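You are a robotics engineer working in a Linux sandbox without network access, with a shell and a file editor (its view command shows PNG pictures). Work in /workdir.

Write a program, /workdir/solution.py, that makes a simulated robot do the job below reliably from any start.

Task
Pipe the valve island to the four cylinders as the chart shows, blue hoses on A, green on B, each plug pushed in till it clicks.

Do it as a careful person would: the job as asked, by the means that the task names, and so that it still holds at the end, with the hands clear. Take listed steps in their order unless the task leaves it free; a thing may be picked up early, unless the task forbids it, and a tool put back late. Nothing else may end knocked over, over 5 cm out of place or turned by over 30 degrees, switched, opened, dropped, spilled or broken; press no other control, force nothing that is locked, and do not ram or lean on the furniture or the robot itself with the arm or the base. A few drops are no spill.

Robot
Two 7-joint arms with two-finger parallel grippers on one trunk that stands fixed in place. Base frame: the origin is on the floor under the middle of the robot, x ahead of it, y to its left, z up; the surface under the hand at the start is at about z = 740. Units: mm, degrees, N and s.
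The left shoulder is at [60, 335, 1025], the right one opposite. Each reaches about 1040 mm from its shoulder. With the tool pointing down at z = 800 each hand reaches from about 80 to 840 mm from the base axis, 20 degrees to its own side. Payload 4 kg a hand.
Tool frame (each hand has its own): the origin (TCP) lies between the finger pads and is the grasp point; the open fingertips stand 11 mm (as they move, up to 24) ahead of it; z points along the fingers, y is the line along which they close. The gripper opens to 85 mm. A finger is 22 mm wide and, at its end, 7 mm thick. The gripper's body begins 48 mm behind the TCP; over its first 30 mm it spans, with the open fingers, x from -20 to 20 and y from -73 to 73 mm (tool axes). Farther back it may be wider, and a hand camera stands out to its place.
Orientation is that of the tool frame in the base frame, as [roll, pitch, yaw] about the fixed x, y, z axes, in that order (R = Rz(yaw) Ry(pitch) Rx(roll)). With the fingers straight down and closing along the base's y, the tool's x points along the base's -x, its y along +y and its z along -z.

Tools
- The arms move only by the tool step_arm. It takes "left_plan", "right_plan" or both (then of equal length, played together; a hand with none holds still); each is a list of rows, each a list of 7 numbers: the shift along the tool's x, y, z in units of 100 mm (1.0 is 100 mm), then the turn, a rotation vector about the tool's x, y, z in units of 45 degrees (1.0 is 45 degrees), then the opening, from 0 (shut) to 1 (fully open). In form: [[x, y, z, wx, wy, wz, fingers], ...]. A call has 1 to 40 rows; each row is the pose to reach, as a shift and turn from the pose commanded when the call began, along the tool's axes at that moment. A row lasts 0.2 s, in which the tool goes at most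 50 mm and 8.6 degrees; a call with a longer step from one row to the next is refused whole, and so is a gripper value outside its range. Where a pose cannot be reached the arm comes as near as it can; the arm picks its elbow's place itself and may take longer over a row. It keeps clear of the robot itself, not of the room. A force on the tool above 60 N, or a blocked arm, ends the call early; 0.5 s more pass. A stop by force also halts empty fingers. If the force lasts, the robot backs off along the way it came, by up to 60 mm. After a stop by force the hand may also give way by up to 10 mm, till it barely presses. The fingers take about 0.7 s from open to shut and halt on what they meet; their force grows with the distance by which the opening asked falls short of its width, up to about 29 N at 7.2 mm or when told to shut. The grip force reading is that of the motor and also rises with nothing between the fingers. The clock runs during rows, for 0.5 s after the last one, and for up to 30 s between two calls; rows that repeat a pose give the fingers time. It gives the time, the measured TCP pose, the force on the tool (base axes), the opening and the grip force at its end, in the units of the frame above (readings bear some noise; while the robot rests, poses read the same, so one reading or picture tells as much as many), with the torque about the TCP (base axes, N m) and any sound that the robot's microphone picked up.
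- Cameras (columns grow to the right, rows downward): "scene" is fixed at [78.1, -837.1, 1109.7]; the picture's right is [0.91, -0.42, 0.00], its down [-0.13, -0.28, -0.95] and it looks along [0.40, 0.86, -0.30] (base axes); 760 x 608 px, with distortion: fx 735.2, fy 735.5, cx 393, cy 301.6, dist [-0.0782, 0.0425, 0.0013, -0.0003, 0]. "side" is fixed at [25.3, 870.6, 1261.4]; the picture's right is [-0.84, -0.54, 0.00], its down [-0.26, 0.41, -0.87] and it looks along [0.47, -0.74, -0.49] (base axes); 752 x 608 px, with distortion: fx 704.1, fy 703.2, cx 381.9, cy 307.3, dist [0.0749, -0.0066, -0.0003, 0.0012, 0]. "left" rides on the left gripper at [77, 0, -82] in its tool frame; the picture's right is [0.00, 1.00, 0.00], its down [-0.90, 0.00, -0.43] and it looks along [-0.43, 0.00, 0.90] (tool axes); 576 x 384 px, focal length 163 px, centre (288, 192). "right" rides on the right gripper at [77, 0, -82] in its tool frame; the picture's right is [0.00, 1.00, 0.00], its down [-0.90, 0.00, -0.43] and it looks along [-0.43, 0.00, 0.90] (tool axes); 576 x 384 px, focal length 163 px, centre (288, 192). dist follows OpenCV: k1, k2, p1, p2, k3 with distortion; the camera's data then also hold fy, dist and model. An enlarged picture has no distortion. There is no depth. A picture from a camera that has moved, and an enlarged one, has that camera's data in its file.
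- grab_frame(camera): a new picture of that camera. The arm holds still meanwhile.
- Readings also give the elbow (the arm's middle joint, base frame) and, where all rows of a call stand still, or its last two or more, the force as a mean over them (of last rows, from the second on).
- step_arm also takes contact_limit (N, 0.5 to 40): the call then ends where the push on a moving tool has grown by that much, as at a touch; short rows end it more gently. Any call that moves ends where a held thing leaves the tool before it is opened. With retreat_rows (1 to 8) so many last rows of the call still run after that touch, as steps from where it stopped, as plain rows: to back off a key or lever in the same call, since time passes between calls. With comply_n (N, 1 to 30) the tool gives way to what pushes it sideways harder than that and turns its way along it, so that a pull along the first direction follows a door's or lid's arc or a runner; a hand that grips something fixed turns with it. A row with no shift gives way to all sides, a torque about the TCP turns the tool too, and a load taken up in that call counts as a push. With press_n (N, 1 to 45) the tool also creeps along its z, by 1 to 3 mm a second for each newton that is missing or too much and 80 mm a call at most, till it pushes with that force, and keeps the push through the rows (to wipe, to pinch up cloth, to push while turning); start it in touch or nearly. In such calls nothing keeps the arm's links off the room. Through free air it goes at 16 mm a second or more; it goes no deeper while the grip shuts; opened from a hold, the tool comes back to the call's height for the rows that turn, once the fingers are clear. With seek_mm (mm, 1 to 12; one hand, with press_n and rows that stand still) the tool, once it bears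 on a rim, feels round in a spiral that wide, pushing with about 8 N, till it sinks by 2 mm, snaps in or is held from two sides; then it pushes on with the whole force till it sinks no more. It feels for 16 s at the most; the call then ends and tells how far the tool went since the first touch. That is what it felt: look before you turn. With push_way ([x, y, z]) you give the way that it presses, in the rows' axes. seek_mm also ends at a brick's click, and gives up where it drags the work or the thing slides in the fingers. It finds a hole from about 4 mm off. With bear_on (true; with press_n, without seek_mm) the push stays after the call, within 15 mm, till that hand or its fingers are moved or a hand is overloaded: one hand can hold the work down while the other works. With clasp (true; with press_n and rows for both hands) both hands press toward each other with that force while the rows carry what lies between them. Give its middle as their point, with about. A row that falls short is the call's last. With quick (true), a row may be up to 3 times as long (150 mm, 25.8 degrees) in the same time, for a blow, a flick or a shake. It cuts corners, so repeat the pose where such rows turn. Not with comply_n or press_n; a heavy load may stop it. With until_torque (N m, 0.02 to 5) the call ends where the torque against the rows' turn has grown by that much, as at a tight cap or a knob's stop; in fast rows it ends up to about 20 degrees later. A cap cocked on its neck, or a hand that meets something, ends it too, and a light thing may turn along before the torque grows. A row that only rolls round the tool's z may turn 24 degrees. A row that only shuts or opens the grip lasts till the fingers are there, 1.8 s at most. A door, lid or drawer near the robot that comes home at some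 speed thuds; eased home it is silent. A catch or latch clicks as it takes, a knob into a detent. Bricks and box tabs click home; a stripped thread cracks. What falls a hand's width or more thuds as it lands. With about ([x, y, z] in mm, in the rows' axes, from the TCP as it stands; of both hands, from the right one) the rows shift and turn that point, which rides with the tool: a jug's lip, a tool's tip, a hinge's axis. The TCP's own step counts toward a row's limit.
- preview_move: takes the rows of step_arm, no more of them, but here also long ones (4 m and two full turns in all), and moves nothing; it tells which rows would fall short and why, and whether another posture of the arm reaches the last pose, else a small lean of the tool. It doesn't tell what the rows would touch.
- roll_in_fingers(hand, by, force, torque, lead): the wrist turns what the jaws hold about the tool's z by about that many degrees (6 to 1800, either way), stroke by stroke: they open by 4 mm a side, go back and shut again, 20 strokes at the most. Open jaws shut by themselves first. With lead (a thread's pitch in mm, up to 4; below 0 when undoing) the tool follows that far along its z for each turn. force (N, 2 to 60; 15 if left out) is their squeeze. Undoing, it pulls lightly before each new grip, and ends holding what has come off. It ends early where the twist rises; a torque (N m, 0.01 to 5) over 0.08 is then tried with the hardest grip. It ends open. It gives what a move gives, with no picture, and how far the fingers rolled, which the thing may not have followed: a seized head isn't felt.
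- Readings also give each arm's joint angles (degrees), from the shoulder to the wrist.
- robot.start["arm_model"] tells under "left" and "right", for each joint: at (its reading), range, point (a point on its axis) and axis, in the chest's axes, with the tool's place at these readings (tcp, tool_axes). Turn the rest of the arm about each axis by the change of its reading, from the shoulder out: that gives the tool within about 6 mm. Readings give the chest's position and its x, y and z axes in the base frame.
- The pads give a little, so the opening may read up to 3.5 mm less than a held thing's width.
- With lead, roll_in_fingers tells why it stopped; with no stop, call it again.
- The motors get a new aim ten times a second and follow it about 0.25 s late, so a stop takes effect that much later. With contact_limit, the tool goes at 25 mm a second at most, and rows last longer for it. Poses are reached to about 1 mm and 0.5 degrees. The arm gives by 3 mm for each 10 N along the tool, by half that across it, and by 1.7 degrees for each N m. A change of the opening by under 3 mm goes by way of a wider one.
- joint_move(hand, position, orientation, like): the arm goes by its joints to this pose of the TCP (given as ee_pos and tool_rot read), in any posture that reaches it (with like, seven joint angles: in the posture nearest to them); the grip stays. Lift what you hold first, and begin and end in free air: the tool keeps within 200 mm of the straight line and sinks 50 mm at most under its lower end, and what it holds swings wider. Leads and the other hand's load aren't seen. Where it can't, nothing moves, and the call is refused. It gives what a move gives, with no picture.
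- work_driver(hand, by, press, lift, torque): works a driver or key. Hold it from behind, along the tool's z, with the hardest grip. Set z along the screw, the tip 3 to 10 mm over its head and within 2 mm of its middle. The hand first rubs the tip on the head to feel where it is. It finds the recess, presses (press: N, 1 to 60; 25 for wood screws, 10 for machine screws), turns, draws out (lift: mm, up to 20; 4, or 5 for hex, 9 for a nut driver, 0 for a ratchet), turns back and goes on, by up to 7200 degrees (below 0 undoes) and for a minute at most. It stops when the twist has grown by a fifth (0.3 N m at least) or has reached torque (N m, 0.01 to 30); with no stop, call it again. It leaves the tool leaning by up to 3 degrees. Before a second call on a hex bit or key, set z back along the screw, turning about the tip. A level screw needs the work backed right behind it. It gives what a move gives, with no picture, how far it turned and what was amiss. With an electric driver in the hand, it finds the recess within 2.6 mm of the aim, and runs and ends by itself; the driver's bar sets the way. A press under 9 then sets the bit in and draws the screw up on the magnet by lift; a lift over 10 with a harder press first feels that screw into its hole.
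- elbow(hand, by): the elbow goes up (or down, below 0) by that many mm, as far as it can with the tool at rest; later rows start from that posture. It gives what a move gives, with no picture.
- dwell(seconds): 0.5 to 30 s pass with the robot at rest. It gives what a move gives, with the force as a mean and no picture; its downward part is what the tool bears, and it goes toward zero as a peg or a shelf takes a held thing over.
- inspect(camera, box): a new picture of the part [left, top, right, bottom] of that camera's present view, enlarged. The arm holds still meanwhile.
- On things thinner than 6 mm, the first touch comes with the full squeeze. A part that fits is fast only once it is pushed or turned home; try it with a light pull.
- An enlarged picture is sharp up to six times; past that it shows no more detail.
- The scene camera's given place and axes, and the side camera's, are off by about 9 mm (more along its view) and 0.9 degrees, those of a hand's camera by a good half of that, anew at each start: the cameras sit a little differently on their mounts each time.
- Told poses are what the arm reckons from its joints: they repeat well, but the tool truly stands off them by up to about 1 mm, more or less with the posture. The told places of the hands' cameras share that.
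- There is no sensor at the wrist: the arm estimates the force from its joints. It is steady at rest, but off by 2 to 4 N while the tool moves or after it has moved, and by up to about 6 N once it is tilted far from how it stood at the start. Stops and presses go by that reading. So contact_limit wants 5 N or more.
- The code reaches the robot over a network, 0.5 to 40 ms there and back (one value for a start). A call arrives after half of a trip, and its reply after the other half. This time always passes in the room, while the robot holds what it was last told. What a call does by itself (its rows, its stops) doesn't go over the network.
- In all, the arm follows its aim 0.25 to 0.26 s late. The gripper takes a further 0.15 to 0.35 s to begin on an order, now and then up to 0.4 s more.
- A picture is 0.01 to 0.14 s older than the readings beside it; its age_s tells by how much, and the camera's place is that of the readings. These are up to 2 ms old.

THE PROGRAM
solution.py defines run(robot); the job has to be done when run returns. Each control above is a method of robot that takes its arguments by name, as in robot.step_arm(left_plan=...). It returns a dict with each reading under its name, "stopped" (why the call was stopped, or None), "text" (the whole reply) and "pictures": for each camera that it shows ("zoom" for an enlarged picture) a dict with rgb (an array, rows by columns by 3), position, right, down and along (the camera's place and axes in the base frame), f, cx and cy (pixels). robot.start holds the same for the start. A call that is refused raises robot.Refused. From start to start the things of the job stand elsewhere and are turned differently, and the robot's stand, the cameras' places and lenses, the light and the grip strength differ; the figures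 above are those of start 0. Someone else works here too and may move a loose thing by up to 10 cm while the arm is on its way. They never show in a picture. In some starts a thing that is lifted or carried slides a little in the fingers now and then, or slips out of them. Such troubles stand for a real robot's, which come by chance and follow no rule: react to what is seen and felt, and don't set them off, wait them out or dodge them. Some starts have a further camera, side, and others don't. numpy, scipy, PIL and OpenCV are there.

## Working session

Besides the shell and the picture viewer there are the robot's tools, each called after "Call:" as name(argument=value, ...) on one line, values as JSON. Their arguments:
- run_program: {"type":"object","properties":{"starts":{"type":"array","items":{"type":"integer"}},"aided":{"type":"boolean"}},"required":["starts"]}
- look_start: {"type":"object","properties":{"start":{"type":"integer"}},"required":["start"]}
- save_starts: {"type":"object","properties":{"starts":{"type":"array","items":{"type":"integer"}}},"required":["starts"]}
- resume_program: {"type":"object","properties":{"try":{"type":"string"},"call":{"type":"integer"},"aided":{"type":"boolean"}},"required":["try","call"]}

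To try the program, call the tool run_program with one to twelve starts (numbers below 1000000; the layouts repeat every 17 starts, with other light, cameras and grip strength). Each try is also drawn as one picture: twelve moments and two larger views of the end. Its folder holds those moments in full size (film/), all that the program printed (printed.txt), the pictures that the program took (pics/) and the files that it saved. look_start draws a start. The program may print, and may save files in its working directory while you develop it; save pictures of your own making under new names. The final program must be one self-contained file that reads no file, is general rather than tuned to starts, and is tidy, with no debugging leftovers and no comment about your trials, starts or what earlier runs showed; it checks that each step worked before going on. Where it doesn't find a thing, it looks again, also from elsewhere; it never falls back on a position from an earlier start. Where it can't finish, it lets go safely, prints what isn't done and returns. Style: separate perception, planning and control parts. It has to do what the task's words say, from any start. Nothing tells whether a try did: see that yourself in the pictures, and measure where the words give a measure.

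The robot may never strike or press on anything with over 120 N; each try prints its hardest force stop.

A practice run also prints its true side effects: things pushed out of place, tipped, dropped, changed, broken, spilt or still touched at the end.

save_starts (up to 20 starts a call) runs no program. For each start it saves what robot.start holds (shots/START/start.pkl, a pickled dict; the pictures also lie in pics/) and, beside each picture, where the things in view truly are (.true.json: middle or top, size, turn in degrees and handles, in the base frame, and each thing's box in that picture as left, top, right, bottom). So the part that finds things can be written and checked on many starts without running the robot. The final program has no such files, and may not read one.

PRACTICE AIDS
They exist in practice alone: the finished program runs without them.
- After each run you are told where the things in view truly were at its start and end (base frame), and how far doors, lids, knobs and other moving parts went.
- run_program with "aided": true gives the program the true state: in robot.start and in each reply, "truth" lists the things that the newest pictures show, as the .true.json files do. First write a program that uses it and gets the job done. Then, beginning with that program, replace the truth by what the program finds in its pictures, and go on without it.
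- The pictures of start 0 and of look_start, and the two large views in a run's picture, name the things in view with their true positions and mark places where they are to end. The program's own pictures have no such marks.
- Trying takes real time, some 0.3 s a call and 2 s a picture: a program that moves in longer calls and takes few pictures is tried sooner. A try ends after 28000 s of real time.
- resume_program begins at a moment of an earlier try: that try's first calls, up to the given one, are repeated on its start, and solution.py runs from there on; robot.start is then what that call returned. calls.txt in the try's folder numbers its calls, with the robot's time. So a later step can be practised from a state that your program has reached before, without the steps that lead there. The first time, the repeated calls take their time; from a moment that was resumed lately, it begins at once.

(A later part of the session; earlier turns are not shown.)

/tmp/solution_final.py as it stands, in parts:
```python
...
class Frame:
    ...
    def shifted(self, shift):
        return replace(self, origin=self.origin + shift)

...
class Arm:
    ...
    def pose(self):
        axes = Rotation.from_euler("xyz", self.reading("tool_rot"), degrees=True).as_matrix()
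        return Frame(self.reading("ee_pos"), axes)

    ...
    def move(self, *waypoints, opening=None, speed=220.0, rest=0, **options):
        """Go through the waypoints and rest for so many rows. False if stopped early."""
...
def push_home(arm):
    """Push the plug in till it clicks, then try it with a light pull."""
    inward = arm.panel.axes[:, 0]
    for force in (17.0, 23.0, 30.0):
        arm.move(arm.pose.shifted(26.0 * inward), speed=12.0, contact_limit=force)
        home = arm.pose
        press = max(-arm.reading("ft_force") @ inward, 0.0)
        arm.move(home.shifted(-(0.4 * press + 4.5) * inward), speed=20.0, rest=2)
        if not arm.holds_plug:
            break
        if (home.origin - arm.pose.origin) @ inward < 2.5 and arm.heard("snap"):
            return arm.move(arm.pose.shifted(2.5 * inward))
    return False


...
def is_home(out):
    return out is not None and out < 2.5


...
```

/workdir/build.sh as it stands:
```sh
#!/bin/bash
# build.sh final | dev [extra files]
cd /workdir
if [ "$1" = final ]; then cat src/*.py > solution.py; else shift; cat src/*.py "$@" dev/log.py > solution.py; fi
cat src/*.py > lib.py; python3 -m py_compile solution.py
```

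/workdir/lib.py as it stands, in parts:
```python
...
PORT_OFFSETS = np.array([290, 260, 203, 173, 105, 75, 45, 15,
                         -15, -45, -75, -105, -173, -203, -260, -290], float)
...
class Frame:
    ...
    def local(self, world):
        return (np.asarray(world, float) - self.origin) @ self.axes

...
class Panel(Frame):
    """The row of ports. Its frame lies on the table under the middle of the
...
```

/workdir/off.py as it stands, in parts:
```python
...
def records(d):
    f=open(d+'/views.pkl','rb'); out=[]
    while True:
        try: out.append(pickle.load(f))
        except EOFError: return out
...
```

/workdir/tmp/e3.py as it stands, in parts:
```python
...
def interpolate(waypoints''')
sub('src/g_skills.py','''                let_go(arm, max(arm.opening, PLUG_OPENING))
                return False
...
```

```bash
cd /workdir
cat > t19.py <<'E'
from off import *
import glob, collections, re
H=collections.defaultdict(list)
for run in sys.argv[1:]:
  for d in sorted(glob.glob('runs/%s_start*'%run)):
    R=list(records(d)); got={}
    for r in R:
        if r['who'] not in ('check_ports','_finish') or not r['truth'] or not r['panel']: continue
        P=Panel(*r['panel']); T=r['truth']; T=T['things'] if isinstance(T,dict) else T
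        for t in T:
            if 'plug' in t['name']:
                c=P.local(t['centre']); p=int(np.argmin(abs(PORT_OFFSETS-c[1])))
                if abs(c[0]+9)<8 and abs(c[2]-46)<4: got[p]=t['centre'][0]
    m=round((np.median(list(got.values()))-26)/50)*50+26; out={p:int(m-x) for p,x in sorted(got.items())}
    seen={}
    for l in open(d+'/log.txt'):
        if re.match(r'@\d+ check_ports',l): seen.update({int(a):float(b) for a,b in re.findall(r'(\d+):(-?[\d.]+)',l)})
    for p in out: H[out[p]].append(seen.get(p,np.nan))
    print(d[5:].ljust(14),''.join(str(out.get(p,'.')) for p in range(16)),'seen %.1f..%.1f'%(min(seen.values()),max(seen.values())))
for k,v in sorted(H.items()): print(k,len(v),np.nanpercentile(v,[0,5,50,95,100]))
E
python3 t19.py 018 019; grep -n "def standing_out" -A22 src/d_hose.py
```

```text
018_start70    11000000..0.0... seen 0.3..1.1
018_start72    00000000..0.0... seen 0.0..0.9
018_start73    01000000..1.0... seen 0.3..1.8
018_start74    00000000..0.0... seen 0.1..0.9
018_start75    00000000..0.0... seen -0.1..0.9
018_start77    00000000..0.0... seen 0.1..0.9
018_start78    10110110..0.0... seen -0.1..1.7
018_start79    00000000..0.0... seen -0.1..0.8
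018_start80    00000000..0.0... seen 0.0..1.2
018_start81    00100000..0.0... seen 0.0..1.2
018_start82    00000000..0.0... seen 0.1..1.4
018_start84    10000100..0.0... seen 0.0..1.7
019_start100   00000000..0.0... seen -0.1..0.6
019_start101   10000000..0.0... seen 0.2..1.1
019_start85    00000000..0.0... seen 0.2..0.6
019_start86    011111000.....1. seen 0.5..2.1
019_start87    00000100..0.0... seen 0.5..1.3
019_start88    00000000..0.0... seen 0.2..0.8
019_start91    00000000..0.0... seen 0.2..1.9
019_start92    01000000..0.0... seen 0.0..1.4
019_start93    00000000..0.0... seen 0.3..0.8
019_start94    01000000..0.0... seen 0.2..1.3
019_start96    10010000..0.0... seen -0.1..1.1
019_start97    00000000..0.0... seen 0.1..1.0
0 216 [-0.1  0.1  0.5  1.   1.4]
1 24 [0.5 0.8 1.4 1.9 2.1]
192:def standing_out(view, panel, port):
193-    """How far the plug in a port stands out from home, or None if no plug shows there."""
194-    home = seated_plug(panel, port)
195-    fits = [fit_plug([view], home.advanced(-out), [3, 1, 0.3, 20, 2, 2]) for out in (0.0, 5.0, 10.0)]
196-    plug, quality = max(fits, key=lambda fit: fit[1] + 0.01 * home.local(fit[0].origin)[0])
197-    return -float(home.local(plug.origin)[0]) if quality > 0.2 else None
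198-
199-
200-# ---- Tubes ------------------------------------------------------------------
201-
202-def trace_tube(view, plug, others, table_z):
203-    """Follow a hose from a plug's tail by a beam search over smooth lines.
204-
205-    Gives the line that fits best, as far as it shows, and for each of the other
206-    plugs that a line of the hose's length reaches, that line's cost and the line.
207-    """
208-    stride, turns = 7.0, np.arange(-20.0, 21.0, 4.0)
209-    points, headings = plug.world([[-TAIL, 0, 0]] * 3), plug.heading + np.array([174.0, 180.0, 186.0])
210-    lines, costs = points[:, None], np.zeros(3)
211-    floor, links, stumps = table_z + TUBE_RADIUS + 1.0, {}, []
212-    for length in np.arange(stride, TUBE_LENGTH + 40.0, stride):
213-        parents = np.repeat(np.arange(len(costs)), len(turns))
214-        turn = np.tile(turns, len(costs))
```

```bash
cd /workdir && python3 - <<'E'
p='src/g_skills.py'; s=open(p).read()
def sub(a,b):
    global s
    assert s.count(a)==1,a
    s=s.replace(a,b)
sub('"""Push the plug in till it clicks, then try it with a light pull."""',
    '"""Push the plug in till it clicks and try it with a light pull; as that may draw it back, press it home again."""')
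sub('(0.4 * press + 4.5)','(0.4 * press + 4.0)')
sub('''            return arm.move(arm.pose.shifted(2.5 * inward))
''','''            arm.move(arm.pose.shifted(11.5 * inward), speed=20.0, rest=2)
            return arm.move(arm.pose.shifted(-6.5 * inward))
''')
sub('out < 2.5','out < 2.0')
open(p,'w').write(s)
E
awk 'length>120' src/*.py; ./build.sh dev
```

```text
(no output)
```

Call:
run_program(starts=[103,104,107,108,111,112,113,114,116,118], aided=true)

```text
start 103: the program ran to its end; ended at 1023 s after 701 calls; force stops 0; side effects: none; picture: runs/026_start103/film.png
truly, at the start (base frame, mm): blue air hose middle [406.0, 288.0, 743.0]; blue hose plug middle [381.0, 473.0, 747.0], turned 4.0 degrees; blue hose plug middle [408.0, 101.0, 747.0], turned 4.0 degrees; green air hose middle [466.0, 250.0, 743.0]; green hose plug middle [454.0, 437.0, 747.0], turned 0.0 degrees; green hose plug middle [452.0, 64.0, 747.0], turned 0.0 degrees; blue air hose middle [497.0, 312.0, 743.0]; blue hose plug middle [484.0, 499.0, 747.0], turned 0.0 degrees; blue hose plug middle [486.0, 126.0, 747.0], turned 0.0 degrees; green air hose middle [565.0, 266.0, 743.0]; green hose plug middle [584.0, 452.0, 747.0], turned -10.0 degrees; green hose plug middle [522.0, 84.0, 747.0], turned -9.0 degrees; blue air hose middle [543.0, -263.0, 743.0]; blue hose plug middle [561.0, -78.0, 747.0], turned -11.0 degrees; blue hose plug middle [497.0, -443.0, 747.0], turned -12.0 degrees; green air hose middle [579.0, -129.0, 743.0]
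truly, at the end (base frame, mm): blue air hose middle [477.0, 196.0, 776.0]; blue hose plug middle [576.0, 243.0, 786.0], turned -91.0 degrees; blue hose plug middle [576.0, 145.0, 786.0], turned 90.0 degrees; green air hose middle [477.0, 167.0, 774.0]; green hose plug middle [576.0, 213.0, 786.0], turned -91.0 degrees; green hose plug middle [576.0, 115.0, 786.0], turned 90.0 degrees; blue air hose middle [497.0, 206.0, 775.0]; blue hose plug middle [576.0, 330.0, 786.0], turned -91.0 degrees; blue hose plug middle [576.0, 85.0, 786.0], turned 91.0 degrees; green air hose middle [500.0, 179.0, 776.0]; green hose plug middle [576.0, 300.0, 786.0], turned -90.0 degrees; green hose plug middle [576.0, 55.0, 786.0], turned 90.0 degrees; blue air hose middle [500.0, -96.0, 774.0]; blue hose plug middle [576.0, 25.0, 786.0], turned -90.0 degrees; blue hose plug middle [576.0, -220.0, 786.0], turned 89.0 degrees; green air hose middle [479.0, -112.0, 765.0]

start 104: the program ran to its end; ended at 909 s after 634 calls; force stops 0; side effects: none; picture: runs/026_start104/film.png
truly, at the start (base frame, mm): blue air hose middle [450.0, 245.0, 743.0]; blue hose plug middle [420.0, 429.0, 747.0], turned 6.0 degrees; blue hose plug middle [456.0, 58.0, 747.0], turned 6.0 degrees; green air hose middle [408.0, 125.0, 743.0]; green hose plug middle [396.0, 311.0, 747.0], turned 0.0 degrees; green hose plug middle [395.0, -62.0, 747.0], turned 0.0 degrees; blue air hose middle [616.0, 266.0, 743.0]; blue hose plug middle [596.0, 453.0, 747.0], turned 0.0 degrees; blue hose plug middle [626.0, 79.0, 747.0], turned 7.0 degrees; green air hose middle [603.0, 229.0, 745.0]; green hose plug middle [669.0, 404.0, 747.0], turned -34.0 degrees; green hose plug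 middle [571.0, 45.0, 747.0], turned 6.0 degrees; blue air hose middle [426.0, -137.0, 745.0]; blue hose plug middle [385.0, 46.0, 747.0], turned 11.0 degrees; blue hose plug middle [448.0, -323.0, 747.0], turned 12.0 degrees; green air hose middle [495.0, -259.0, 743.0]
truly, at the end (base frame, mm): blue air hose middle [527.0, 145.0, 775.0]; blue hose plug middle [626.0, 193.0, 786.0], turned -90.0 degrees; blue hose plug middle [626.0, 95.0, 786.0], turned 90.0 degrees; green air hose middle [526.0, 115.0, 779.0]; green hose plug middle [626.0, 163.0, 786.0], turned -90.0 degrees; green hose plug middle [626.0, 65.0, 786.0], turned 90.0 degrees; blue air hose middle [555.0, 156.0, 773.0]; blue hose plug middle [626.0, 280.0, 786.0], turned -91.0 degrees; blue hose plug middle [626.0, 35.0, 786.0], turned 91.0 degrees; green air hose middle [550.0, 123.0, 775.0]; green hose plug middle [626.0, 250.0, 786.0], turned -90.0 degrees; green hose plug middle [626.0, 5.0, 786.0], turned 90.0 degrees; blue air hose middle [527.0, -134.0, 777.0]; blue hose plug middle [626.0, -85.0, 786.0], turned 90.0 degrees; blue hose plug middle [626.0, -183.0, 786.0], turned -91.0 degrees; green air hose middle [527.0, -164.0, 772.0]

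start 107: the program ran to its end; ended at 1027 s after 717 calls; force stops 0; side effects: none; picture: runs/026_start107/film.png
truly, at the start (base frame, mm): blue air hose middle [480.0, 157.0, 743.0]; blue hose plug middle [465.0, 344.0, 747.0], turned 1.0 degrees; blue hose plug middle [470.0, -29.0, 747.0], turned 1.0 degrees; green air hose middle [548.0, 219.0, 743.0]; green hose plug middle [557.0, 402.0, 747.0], turned 0.0 degrees; green hose plug middle [485.0, 46.0, 747.0], turned -21.0 degrees; blue air hose middle [588.0, 153.0, 745.0]; blue hose plug middle [547.0, 331.0, 747.0], turned 20.0 degrees; blue hose plug middle [567.0, -30.0, 747.0], turned -9.0 degrees; green air hose middle [660.0, 219.0, 743.0]; green hose plug middle [660.0, 406.0, 747.0], turned -4.0 degrees; green hose plug middle [636.0, 33.0, 747.0], turned -4.0 degrees; blue air hose middle [502.0, -224.0, 743.0]; blue hose plug middle [518.0, -38.0, 747.0], turned -9.0 degrees; blue hose plug middle [462.0, -407.0, 747.0], turned -9.0 degrees; green air hose middle [546.0, -290.0, 743.0]
truly, at the end (base frame, mm): blue air hose middle [577.0, 97.0, 772.0]; blue hose plug middle [676.0, 144.0, 786.0], turned -92.0 degrees; blue hose plug middle [676.0, 45.0, 786.0], turned 90.0 degrees; green air hose middle [577.0, 66.0, 770.0]; green hose plug middle [676.0, 113.0, 786.0], turned -90.0 degrees; green hose plug middle [676.0, 15.0, 786.0], turned 91.0 degrees; blue air hose middle [600.0, 108.0, 774.0]; blue hose plug middle [676.0, 230.0, 786.0], turned -90.0 degrees; blue hose plug middle [676.0, -15.0, 786.0], turned 89.0 degrees; green air hose middle [600.0, 78.0, 771.0]; green hose plug middle [676.0, 200.0, 786.0], turned -90.0 degrees; green hose plug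 middle [676.0, -45.0, 786.0], turned 90.0 degrees; blue air hose middle [577.0, -187.0, 775.0]; blue hose plug middle [676.0, -135.0, 786.0], turned -89.0 degrees; blue hose plug middle [677.0, -233.0, 786.0], turned 91.0 degrees; green air hose middle [577.0, -215.0, 771.0]

start 108: the program ran to its end; ended at 900 s after 617 calls; force stops 0; side effects: none; picture: runs/026_start108/film.png
truly, at the start (base frame, mm): blue air hose middle [284.0, 124.0, 743.0]; blue hose plug middle [270.0, 311.0, 747.0], turned 1.0 degrees; blue hose plug middle [274.0, -62.0, 747.0], turned 1.0 degrees; green air hose middle [342.0, 132.0, 743.0]; green hose plug middle [312.0, 316.0, 747.0], turned 6.0 degrees; green hose plug middle [348.0, -55.0, 747.0], turned 6.0 degrees; blue air hose middle [396.0, 123.0, 743.0]; blue hose plug middle [384.0, 310.0, 747.0], turned 0.0 degrees; blue hose plug middle [384.0, -63.0, 747.0], turned 0.0 degrees; green air hose middle [461.0, 115.0, 743.0]; green hose plug middle [443.0, 301.0, 747.0], turned 2.0 degrees; green hose plug middle [454.0, -72.0, 747.0], turned 2.0 degrees; blue air hose middle [309.0, -368.0, 745.0]; blue hose plug middle [361.0, -190.0, 747.0], turned -34.0 degrees; blue hose plug middle [283.0, -555.0, 747.0], turned -1.0 degrees; green air hose middle [305.0, -309.0, 745.0]
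truly, at the end (base frame, mm): blue air hose middle [377.0, 45.0, 770.0]; blue hose plug middle [476.0, 93.0, 786.0], turned -90.0 degrees; blue hose plug middle [476.0, -5.0, 786.0], turned 90.0 degrees; green air hose middle [378.0, 16.0, 768.0]; green hose plug middle [476.0, 63.0, 786.0], turned -90.0 degrees; green hose plug middle [476.0, -35.0, 786.0], turned 90.0 degrees; blue air hose middle [400.0, 57.0, 772.0]; blue hose plug middle [476.0, 180.0, 786.0], turned -90.0 degrees; blue hose plug middle [476.0, -65.0, 786.0], turned 90.0 degrees; green air hose middle [402.0, 28.0, 769.0]; green hose plug middle [476.0, 150.0, 786.0], turned -90.0 degrees; green hose plug middle [476.0, -95.0, 786.0], turned 89.0 degrees; blue air hose middle [378.0, -244.0, 771.0]; blue hose plug middle [477.0, -185.0, 786.0], turned -90.0 degrees; blue hose plug middle [477.0, -283.0, 786.0], turned 90.0 degrees; green air hose middle [378.0, -259.0, 774.0]

start 111: the program ran to its end; ended at 859 s after 583 calls; force stops 0; side effects: none; picture: runs/026_start111/film.png
truly, at the start (base frame, mm): blue air hose middle [444.0, 383.0, 743.0]; blue hose plug middle [450.0, 569.0, 747.0], turned 1.0 degrees; blue hose plug middle [411.0, 200.0, 747.0], turned -1.0 degrees; green air hose middle [466.0, 312.0, 745.0]; green hose plug middle [412.0, 485.0, 747.0], turned 22.0 degrees; green hose plug middle [443.0, 134.0, 747.0], turned -14.0 degrees; blue air hose middle [574.0, 372.0, 747.0]; blue hose plug middle [566.0, 560.0, 747.0], turned -1.0 degrees; blue hose plug middle [568.0, 184.0, 747.0], turned 7.0 degrees; green air hose middle [553.0, 313.0, 743.0]; green hose plug middle [536.0, 499.0, 747.0], turned -5.0 degrees; green hose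 plug middle [565.0, 125.0, 747.0], turned 8.0 degrees; blue air hose middle [458.0, -202.0, 743.0]; blue hose plug middle [427.0, -18.0, 747.0], turned 6.0 degrees; blue hose plug middle [466.0, -389.0, 747.0], turned 6.0 degrees; green air hose middle [389.0, -127.0, 743.0]
truly, at the end (base frame, mm): blue air hose middle [477.0, 244.0, 774.0]; blue hose plug middle [576.0, 293.0, 786.0], turned -90.0 degrees; blue hose plug middle [576.0, 195.0, 786.0], turned 91.0 degrees; green air hose middle [478.0, 221.0, 772.0]; green hose plug middle [576.0, 263.0, 786.0], turned -90.0 degrees; green hose plug middle [576.0, 165.0, 786.0], turned 91.0 degrees; blue air hose middle [501.0, 257.0, 772.0]; blue hose plug middle [576.0, 380.0, 786.0], turned -90.0 degrees; blue hose plug middle [576.0, 135.0, 786.0], turned 90.0 degrees; green air hose middle [500.0, 227.0, 773.0]; green hose plug middle [576.0, 350.0, 786.0], turned -90.0 degrees; green hose plug middle [576.0, 105.0, 786.0], turned 90.0 degrees; blue air hose middle [477.0, -34.0, 772.0]; blue hose plug middle [576.0, 15.0, 786.0], turned -90.0 degrees; blue hose plug middle [576.0, -83.0, 786.0], turned 90.0 degrees; green air hose middle [477.0, -64.0, 774.0]

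start 112: the program ran to its end; ended at 792 s after 552 calls; force stops 0; side effects: none; picture: runs/026_start112/film.png
truly, at the start (base frame, mm): blue air hose middle [493.0, 183.0, 745.0]; blue hose plug middle [559.0, 358.0, 747.0], turned -34.0 degrees; blue hose plug middle [440.0, 3.0, 747.0], turned -10.0 degrees; green air hose middle [497.0, 248.0, 743.0]; green hose plug middle [449.0, 428.0, 747.0], turned 7.0 degrees; green hose plug middle [523.0, 64.0, 747.0], turned 10.0 degrees; blue air hose middle [575.0, 293.0, 743.0]; blue hose plug middle [557.0, 479.0, 747.0], turned 2.0 degrees; blue hose plug middle [569.0, 106.0, 747.0], turned 2.0 degrees; green air hose middle [673.0, 314.0, 743.0]; green hose plug middle [656.0, 501.0, 747.0], turned 2.0 degrees; green hose plug middle [667.0, 128.0, 747.0], turned 2.0 degrees; blue air hose middle [501.0, -124.0, 744.0]; blue hose plug middle [479.0, 61.0, 747.0], turned 3.0 degrees; blue hose plug middle [500.0, -311.0, 747.0], turned 3.0 degrees; green air hose middle [515.0, -198.0, 743.0]
truly, at the end (base frame, mm): blue air hose middle [577.0, 196.0, 772.0]; blue hose plug middle [676.0, 243.0, 786.0], turned -91.0 degrees; blue hose plug middle [676.0, 145.0, 786.0], turned 90.0 degrees; green air hose middle [577.0, 166.0, 774.0]; green hose plug middle [676.0, 213.0, 786.0], turned -90.0 degrees; green hose plug middle [676.0, 115.0, 786.0], turned 90.0 degrees; blue air hose middle [600.0, 207.0, 774.0]; blue hose plug middle [676.0, 330.0, 786.0], turned -90.0 degrees; blue hose plug middle [676.0, 85.0, 786.0], turned 90.0 degrees; green air hose middle [600.0, 178.0, 772.0]; green hose plug middle [676.0, 300.0, 786.0], turned -90.0 degrees; green hose plug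 middle [676.0, 55.0, 786.0], turned 90.0 degrees; blue air hose middle [578.0, -85.0, 770.0]; blue hose plug middle [676.0, -35.0, 786.0], turned -91.0 degrees; blue hose plug middle [676.0, -133.0, 786.0], turned 90.0 degrees; green air hose middle [577.0, -114.0, 771.0]

start 113: the program ran to its end; ended at 854 s after 602 calls; force stops 0; side effects: none; picture: runs/026_start113/film.png
truly, at the start (base frame, mm): blue air hose middle [434.0, 325.0, 745.0]; blue hose plug middle [400.0, 509.0, 747.0], turned -1.0 degrees; blue hose plug middle [468.0, 139.0, 747.0], turned 15.0 degrees; green air hose middle [317.0, 277.0, 743.0]; green hose plug middle [265.0, 457.0, 747.0], turned 12.0 degrees; green hose plug middle [345.0, 93.0, 747.0], turned 13.0 degrees; blue air hose middle [389.0, 303.0, 743.0]; blue hose plug middle [363.0, 488.0, 747.0], turned 4.0 degrees; blue hose plug middle [392.0, 116.0, 747.0], turned 5.0 degrees; green air hose middle [452.0, 261.0, 743.0]; green hose plug middle [488.0, 444.0, 747.0], turned -24.0 degrees; green hose plug middle [430.0, 74.0, 747.0], turned 2.0 degrees; blue air hose middle [291.0, -177.0, 745.0]; blue hose plug middle [218.0, -11.0, 747.0], turned 28.0 degrees; blue hose plug middle [292.0, -358.0, 747.0], turned -6.0 degrees; green air hose middle [274.0, -83.0, 743.0]
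truly, at the end (base frame, mm): blue air hose middle [396.0, 208.0, 777.0]; blue hose plug middle [476.0, 330.0, 786.0], turned 92.0 degrees; blue hose plug middle [476.0, 85.0, 786.0], turned 93.0 degrees; green air hose middle [376.0, 165.0, 777.0]; green hose plug middle [476.0, 213.0, 786.0], turned -89.0 degrees; green hose plug middle [476.0, 115.0, 786.0], turned 91.0 degrees; blue air hose middle [376.0, 194.0, 777.0]; blue hose plug middle [476.0, 243.0, 786.0], turned -90.0 degrees; blue hose plug middle [476.0, 145.0, 786.0], turned 90.0 degrees; green air hose middle [401.0, 181.0, 771.0]; green hose plug middle [476.0, 300.0, 786.0], turned -89.0 degrees; green hose plug middle [476.0, 56.0, 786.0], turned 89.0 degrees; blue air hose middle [377.0, -84.0, 770.0]; blue hose plug middle [476.0, -35.0, 786.0], turned -90.0 degrees; blue hose plug middle [476.0, -133.0, 786.0], turned 89.0 degrees; green air hose middle [378.0, -112.0, 772.0]

start 114: the program ran to its end; ended at 845 s after 577 calls; force stops 0; side effects: none; picture: runs/026_start114/film.png
truly, at the start (base frame, mm): blue air hose middle [423.0, 202.0, 743.0]; blue hose plug middle [400.0, 387.0, 747.0], turned 3.0 degrees; blue hose plug middle [422.0, 15.0, 747.0], turned 3.0 degrees; green air hose middle [616.0, 164.0, 743.0]; green hose plug middle [596.0, 350.0, 747.0], turned -1.0 degrees; green hose plug middle [617.0, -23.0, 747.0], turned 1.0 degrees; blue air hose middle [520.0, 255.0, 743.0]; blue hose plug middle [521.0, 442.0, 747.0], turned -4.0 degrees; blue hose plug middle [495.0, 70.0, 747.0], turned -4.0 degrees; green air hose middle [624.0, 243.0, 745.0]; green hose plug middle [619.0, 429.0, 747.0], turned -1.0 degrees; green hose plug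 middle [594.0, 60.0, 747.0], turned -8.0 degrees; blue air hose middle [457.0, -232.0, 743.0]; blue hose plug middle [433.0, -46.0, 747.0], turned 4.0 degrees; blue hose plug middle [457.0, -419.0, 747.0], turned 4.0 degrees; green air hose middle [528.0, -249.0, 743.0]
truly, at the end (base frame, mm): blue air hose middle [527.0, 195.0, 774.0]; blue hose plug middle [626.0, 243.0, 786.0], turned -91.0 degrees; blue hose plug middle [626.0, 145.0, 786.0], turned 90.0 degrees; green air hose middle [528.0, 174.0, 771.0]; green hose plug middle [626.0, 213.0, 786.0], turned -90.0 degrees; green hose plug middle [626.0, 115.0, 786.0], turned 91.0 degrees; blue air hose middle [552.0, 200.0, 771.0]; blue hose plug middle [626.0, 330.0, 786.0], turned -89.0 degrees; blue hose plug middle [626.0, 85.0, 786.0], turned 90.0 degrees; green air hose middle [549.0, 183.0, 775.0]; green hose plug middle [626.0, 300.0, 786.0], turned -89.0 degrees; green hose plug middle [626.0, 56.0, 786.0], turned 88.0 degrees; blue air hose middle [527.0, -84.0, 773.0]; blue hose plug middle [626.0, -35.0, 786.0], turned -90.0 degrees; blue hose plug middle [626.0, -133.0, 786.0], turned 90.0 degrees; green air hose middle [528.0, -115.0, 770.0]

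start 116: the program ran to its end; ended at 803 s after 563 calls; force stops 0; side effects: none; picture: runs/026_start116/film.png
truly, at the start (base frame, mm): blue air hose middle [461.0, 94.0, 743.0]; blue hose plug middle [452.0, 281.0, 747.0], turned -1.0 degrees; blue hose plug middle [446.0, -92.0, 747.0], turned 0.0 degrees; green air hose middle [538.0, 147.0, 743.0]; green hose plug middle [548.0, 334.0, 747.0], turned -7.0 degrees; green hose plug middle [504.0, -37.0, 747.0], turned -6.0 degrees; blue air hose middle [598.0, 172.0, 743.0]; blue hose plug middle [590.0, 359.0, 747.0], turned -1.0 degrees; blue hose plug middle [582.0, -14.0, 747.0], turned -1.0 degrees; green air hose middle [669.0, 151.0, 743.0]; green hose plug middle [685.0, 337.0, 747.0], turned -9.0 degrees; green hose plug middle [628.0, -32.0, 747.0], turned -9.0 degrees; blue air hose middle [517.0, -292.0, 743.0]; blue hose plug middle [499.0, -106.0, 747.0], turned 2.0 degrees; blue hose plug middle [511.0, -479.0, 747.0], turned 2.0 degrees; green air hose middle [474.0, -169.0, 748.0]
truly, at the end (base frame, mm): blue air hose middle [577.0, 95.0, 774.0]; blue hose plug middle [676.0, 143.0, 786.0], turned -90.0 degrees; blue hose plug middle [676.0, 45.0, 786.0], turned 90.0 degrees; green air hose middle [577.0, 65.0, 774.0]; green hose plug middle [676.0, 113.0, 786.0], turned -90.0 degrees; green hose plug middle [676.0, 15.0, 786.0], turned 91.0 degrees; blue air hose middle [599.0, 107.0, 776.0]; blue hose plug middle [676.0, 230.0, 786.0], turned -90.0 degrees; blue hose plug middle [676.0, -15.0, 786.0], turned 90.0 degrees; green air hose middle [599.0, 78.0, 773.0]; green hose plug middle [676.0, 200.0, 786.0], turned -89.0 degrees; green hose plug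 middle [676.0, -45.0, 786.0], turned 89.0 degrees; blue air hose middle [578.0, -185.0, 771.0]; blue hose plug middle [677.0, -135.0, 786.0], turned -90.0 degrees; blue hose plug middle [677.0, -233.0, 786.0], turned 91.0 degrees; green air hose middle [579.0, -213.0, 768.0]

start 118: the program ran to its end; ended at 979 s after 662 calls; force stops 0; side effects: none; picture: runs/026_start118/film.png
truly, at the start (base frame, mm): blue air hose middle [374.0, 238.0, 743.0]; blue hose plug middle [387.0, 424.0, 747.0], turned -8.0 degrees; blue hose plug middle [338.0, 54.0, 747.0], turned -8.0 degrees; green air hose middle [572.0, 360.0, 747.0]; green hose plug middle [562.0, 546.0, 747.0], turned 5.0 degrees; green hose plug middle [540.0, 177.0, 748.0], turned -2.0 degrees; blue air hose middle [512.0, 327.0, 743.0]; blue hose plug middle [512.0, 514.0, 747.0], turned -4.0 degrees; blue hose plug middle [488.0, 142.0, 747.0], turned -4.0 degrees; green air hose middle [567.0, 259.0, 743.0]; green hose plug middle [543.0, 443.0, 747.0], turned -3.0 degrees; green hose plug middle [565.0, 73.0, 747.0], turned -1.0 degrees; blue air hose middle [383.0, -197.0, 743.0]; blue hose plug middle [345.0, -14.0, 747.0], turned 8.0 degrees; blue hose plug middle [398.0, -384.0, 747.0], turned 8.0 degrees; green air hose middle [427.0, -173.0, 743.0]
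truly, at the end (base frame, mm): blue air hose middle [477.0, 194.0, 775.0]; blue hose plug middle [576.0, 243.0, 786.0], turned -90.0 degrees; blue hose plug middle [576.0, 145.0, 786.0], turned 91.0 degrees; green air hose middle [500.0, 178.0, 773.0]; green hose plug middle [576.0, 300.0, 786.0], turned -90.0 degrees; green hose plug middle [576.0, 55.0, 786.0], turned 87.0 degrees; blue air hose middle [499.0, 207.0, 776.0]; blue hose plug middle [576.0, 330.0, 786.0], turned -90.0 degrees; blue hose plug middle [576.0, 85.0, 786.0], turned 90.0 degrees; green air hose middle [479.0, 165.0, 764.0]; green hose plug middle [576.0, 213.0, 786.0], turned -89.0 degrees; green hose plug middle [576.0, 115.0, 786.0], turned 89.0 degrees; blue air hose middle [477.0, -84.0, 774.0]; blue hose plug middle [576.0, -35.0, 786.0], turned -90.0 degrees; blue hose plug middle [576.0, -133.0, 786.0], turned 91.0 degrees; green air hose middle [477.0, -114.0, 771.0]
```

```bash
cd /workdir && ./build.sh final; python3 t19.py 026; grep -h RESULT runs/026_start*/log.txt | sort | uniq -c; cat runs/026_start*/printed.txt; for d in runs/026_start*; do echo "$d seatF=$(grep -c 'seat False' $d/log.txt) pushF=$(grep -c 'push_home False' $d/log.txt) thud=$(grep -c thud $d/log.txt) pop=$(grep -c ' pop' $d/log.txt) left=$(grep -ci 'left the\|slipped\|no longer' $d/log.txt)"; done; grep -n "push_home" -B4 -A1 runs/026_start114/log.txt | sed 's/ j \[[^]]*\]//' | cut -c1-130 | head -14
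```

```text
026_start103   000000000.....0. seen 0.2..1.0
026_start104   00000000..0.0... seen -0.2..0.6
026_start107   00000000..0.-1... seen -0.1..1.1
026_start108   00000000..-1.-1... seen 0.3..0.9
026_start111   00000000..0.0... seen -0.0..1.0
026_start112   00000000..0.0... seen -0.0..0.4
026_start113   00000000..0.0... seen -0.1..0.7
026_start114   00000000..0.0... seen -0.6..0.4
026_start116   00000000..-1.-1... seen -0.1..0.8
026_start118   00000000..0.0... seen -0.3..0.2
-1 5 [0.4 0.4 0.5 0.7 0.7]
0 95 [-0.3 -0.2  0.2  0.7  1. ]
     10 @ RESULT OK6
runs/026_start103 seatF=0 pushF=0 thud=0 pop=0 left=0
runs/026_start104 seatF=2 pushF=0 thud=0 pop=0 left=1
runs/026_start107 seatF=0 pushF=0 thud=0 pop=0 left=0
runs/026_start108 seatF=0 pushF=0 thud=0 pop=0 left=0
runs/026_start111 seatF=0 pushF=0 thud=0 pop=0 left=0
runs/026_start112 seatF=0 pushF=0 thud=0 pop=0 left=0
runs/026_start113 seatF=1 pushF=0 thud=0 pop=0 left=0
runs/026_start114 seatF=0 pushF=0 thud=0 pop=0 left=0
runs/026_start116 seatF=0 pushF=0 thud=0 pop=0 left=0
runs/026_start118 seatF=0 pushF=0 thud=0 pop=0 left=0
75-  #85 step_ l t129/100 [620.5  54.7 808.8] [180   0 179] F [-0.8  0.9 -1.2] g 13.50 snap stopped in row 9 (left hand): CONTACT
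76-  #86 step_ l t130/102 [620.2  54.9 808.5] [180   1 179] F [ 6.1 -0.7 -2.6] g 13.50  
77-  #87 step_ l t132/103 [620.7  54.7 808.9] [180   0 179] F [-13.3   3.9   2.2] g 13.50  
78-  #88 step_ l t132/104 [620.4  54.8 808.6] [180   0 179] F [-1.8  0.5 -0.6] g 13.50  
79:@88 push_home True 
80-  #89 step_ l t134/104 [622.   55.  808.3] [-180    0  179] F [-0.3 -0.2 -1.4] g 19.20  
--
108-  #112 step_ l t168/136 [620.3 299.9 809. ] [180  -1 180] F [-2.1  0.8  0. ] g 13.20 snap stopped in row 8 (left hand): CONTAC
109-  #113 step_ l t169/136 [619.9 299.8 808.5] [180   0 180] F [ 7.7  0.6 -2.9] g 13.20  
110-  #114 step_ l t171/138 [620.4 299.9 809. ] [180  -1 180] F [-16.3   2.4   5.4] g 13.20  
111-  #115 step_ l t171/138 [620.2 299.8 808.7] [180   0 180] F [-2.2  1.5  1.3] g 13.20  
112:@115 push_home True 
113-  #116 step_ l t173/139 [620.8 299.3 808.7] [180   0 180] F [ 0.8  0.7 -0.2] g 19.20  
--
```

```bash
cd /workdir && python3 - <<'E'
import glob,re,numpy as np
D=[];F=[];stops=0;n=0
for f in glob.glob('runs/026_start*/log.txt'):
    L=open(f).read().split('\n')
    for i,l in enumerate(L):
        if 'push_home True' in l:
            x=lambda s: float(re.search(r'\[\s*(-?[\d.]+)',s)[1]); fx=lambda s: float(re.search(r'F \[\s*(-?[\d.]+)',s)[1])
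            D.append(x(L[i+1])-x(L[i-1])); F.append((fx(L[i-3]),fx(L[i-2]),fx(L[i-1]))); n+=1
            for s in L[i-2:i]+L[i+1:i+3]:
                if 'stopped' in s: stops+=1; print(f,re.sub(r' j \[[^]]*\]','',s)[:170])
print(n,stops,np.percentile(D,[0,5,50,95,100]).round(1)); print(np.percentile(F,[0,5,50,95,100],axis=0).T.round(1))
E
grep -n -B6 'seat False' runs/026_start104/log.txt runs/026_start113/log.txt | sed 's/ j \[[^]]*\]//;s/runs.026_start//' | grep -v ' look ' | cut -c1-210 | tail -18
md5sum solution.py; wc -l solution.py; grep -c "dev wrapper" solution.py; cp -r src /tmp/src_027; cp solution.py /tmp/solution_027.py
```

```text
160 0 [-1.  -0.1  0.6  1.5  1.9]
[[  2.7   5.    7.1   9.   10.8]
 [-18.4 -17.3 -14.6 -11.3  -8.7]
 [ -4.4  -3.9  -2.5  -0.2   2.5]]
104/log.txt-89-  #99 step_ l t160/130 [550.9  74.2 831. ] [-180    0   88] F [ 0.  -1.2 -2.3] g 15.20  
104/log.txt-90-  #100 step_ l t164/135 [590.8   5.6 804.3] [ 180    0 -180] F [-1.1 -0.5  0.1] g 15.20  
104/log.txt-91-  #101 step_ l t165/136 [592.5   5.2 804. ] [ 180    0 -180] F [-0.7 -1.2 -0.5] g 15.20  
104/log.txt-93-@102 line_up (None,<-0.0 15.0 46.0 h0.0 p0.0>) (g<-2.2 0.0 18.1 h180.0 p-0.0>,7)
104/log.txt:94:@102 seat False 7
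--
104/log.txt-120-  #130 step_ l t214/186 [548.8 213.4 765.1] [-180    0  113] F [-0.4  0.4  0.4] g 20.70  
104/log.txt-121-  #131 step_ l t216/187 [548.3 213.  765.3] [-180    0  113] F [-0.2 -1.  -0.2] g 15.20  
104/log.txt-122-@131 take True (15.20,[-0.   0.1 -0.5],in 0,roll 0 pitch -0)
104/log.txt-124-@132 take_plug b<-3.2 -0.0 18.6 h180.0 p0.0> 
104/log.txt-125-  #133 step_ l t218/189 [548.4 213.4 802.2] [-180    0  113] F [-0.1 -1.7 -0.2] g 0.00  stopped in row 2 (left hand): the held thing left the tool
104/log.txt:126:@133 seat False 6
--
113/log.txt-169-  #165 step_ l t241/225 [376.1 378.4 764.9] [-180    0  -99] F [1.3 3.4 0.4] g 20.70  
113/log.txt-170-  #166 step_ l t242/226 [374.1 368.  764.9] [-180    0  -99] F [-0.1  0.1 -0.2] g 20.70  
113/log.txt-171-  #167 step_ l t244/227 [374.1 368.1 764.8] [-180    0  -99] F [-1.2  0.8 -0.3] g 14.40  
113/log.txt-173-@168 take_plug b<3.0 -0.0 18.3 h-180.0 p-0.0> 
113/log.txt:174:@168 seat False 0
b08a0e727cde4d46e8335579e367b669  solution.py
1678 solution.py
0
```

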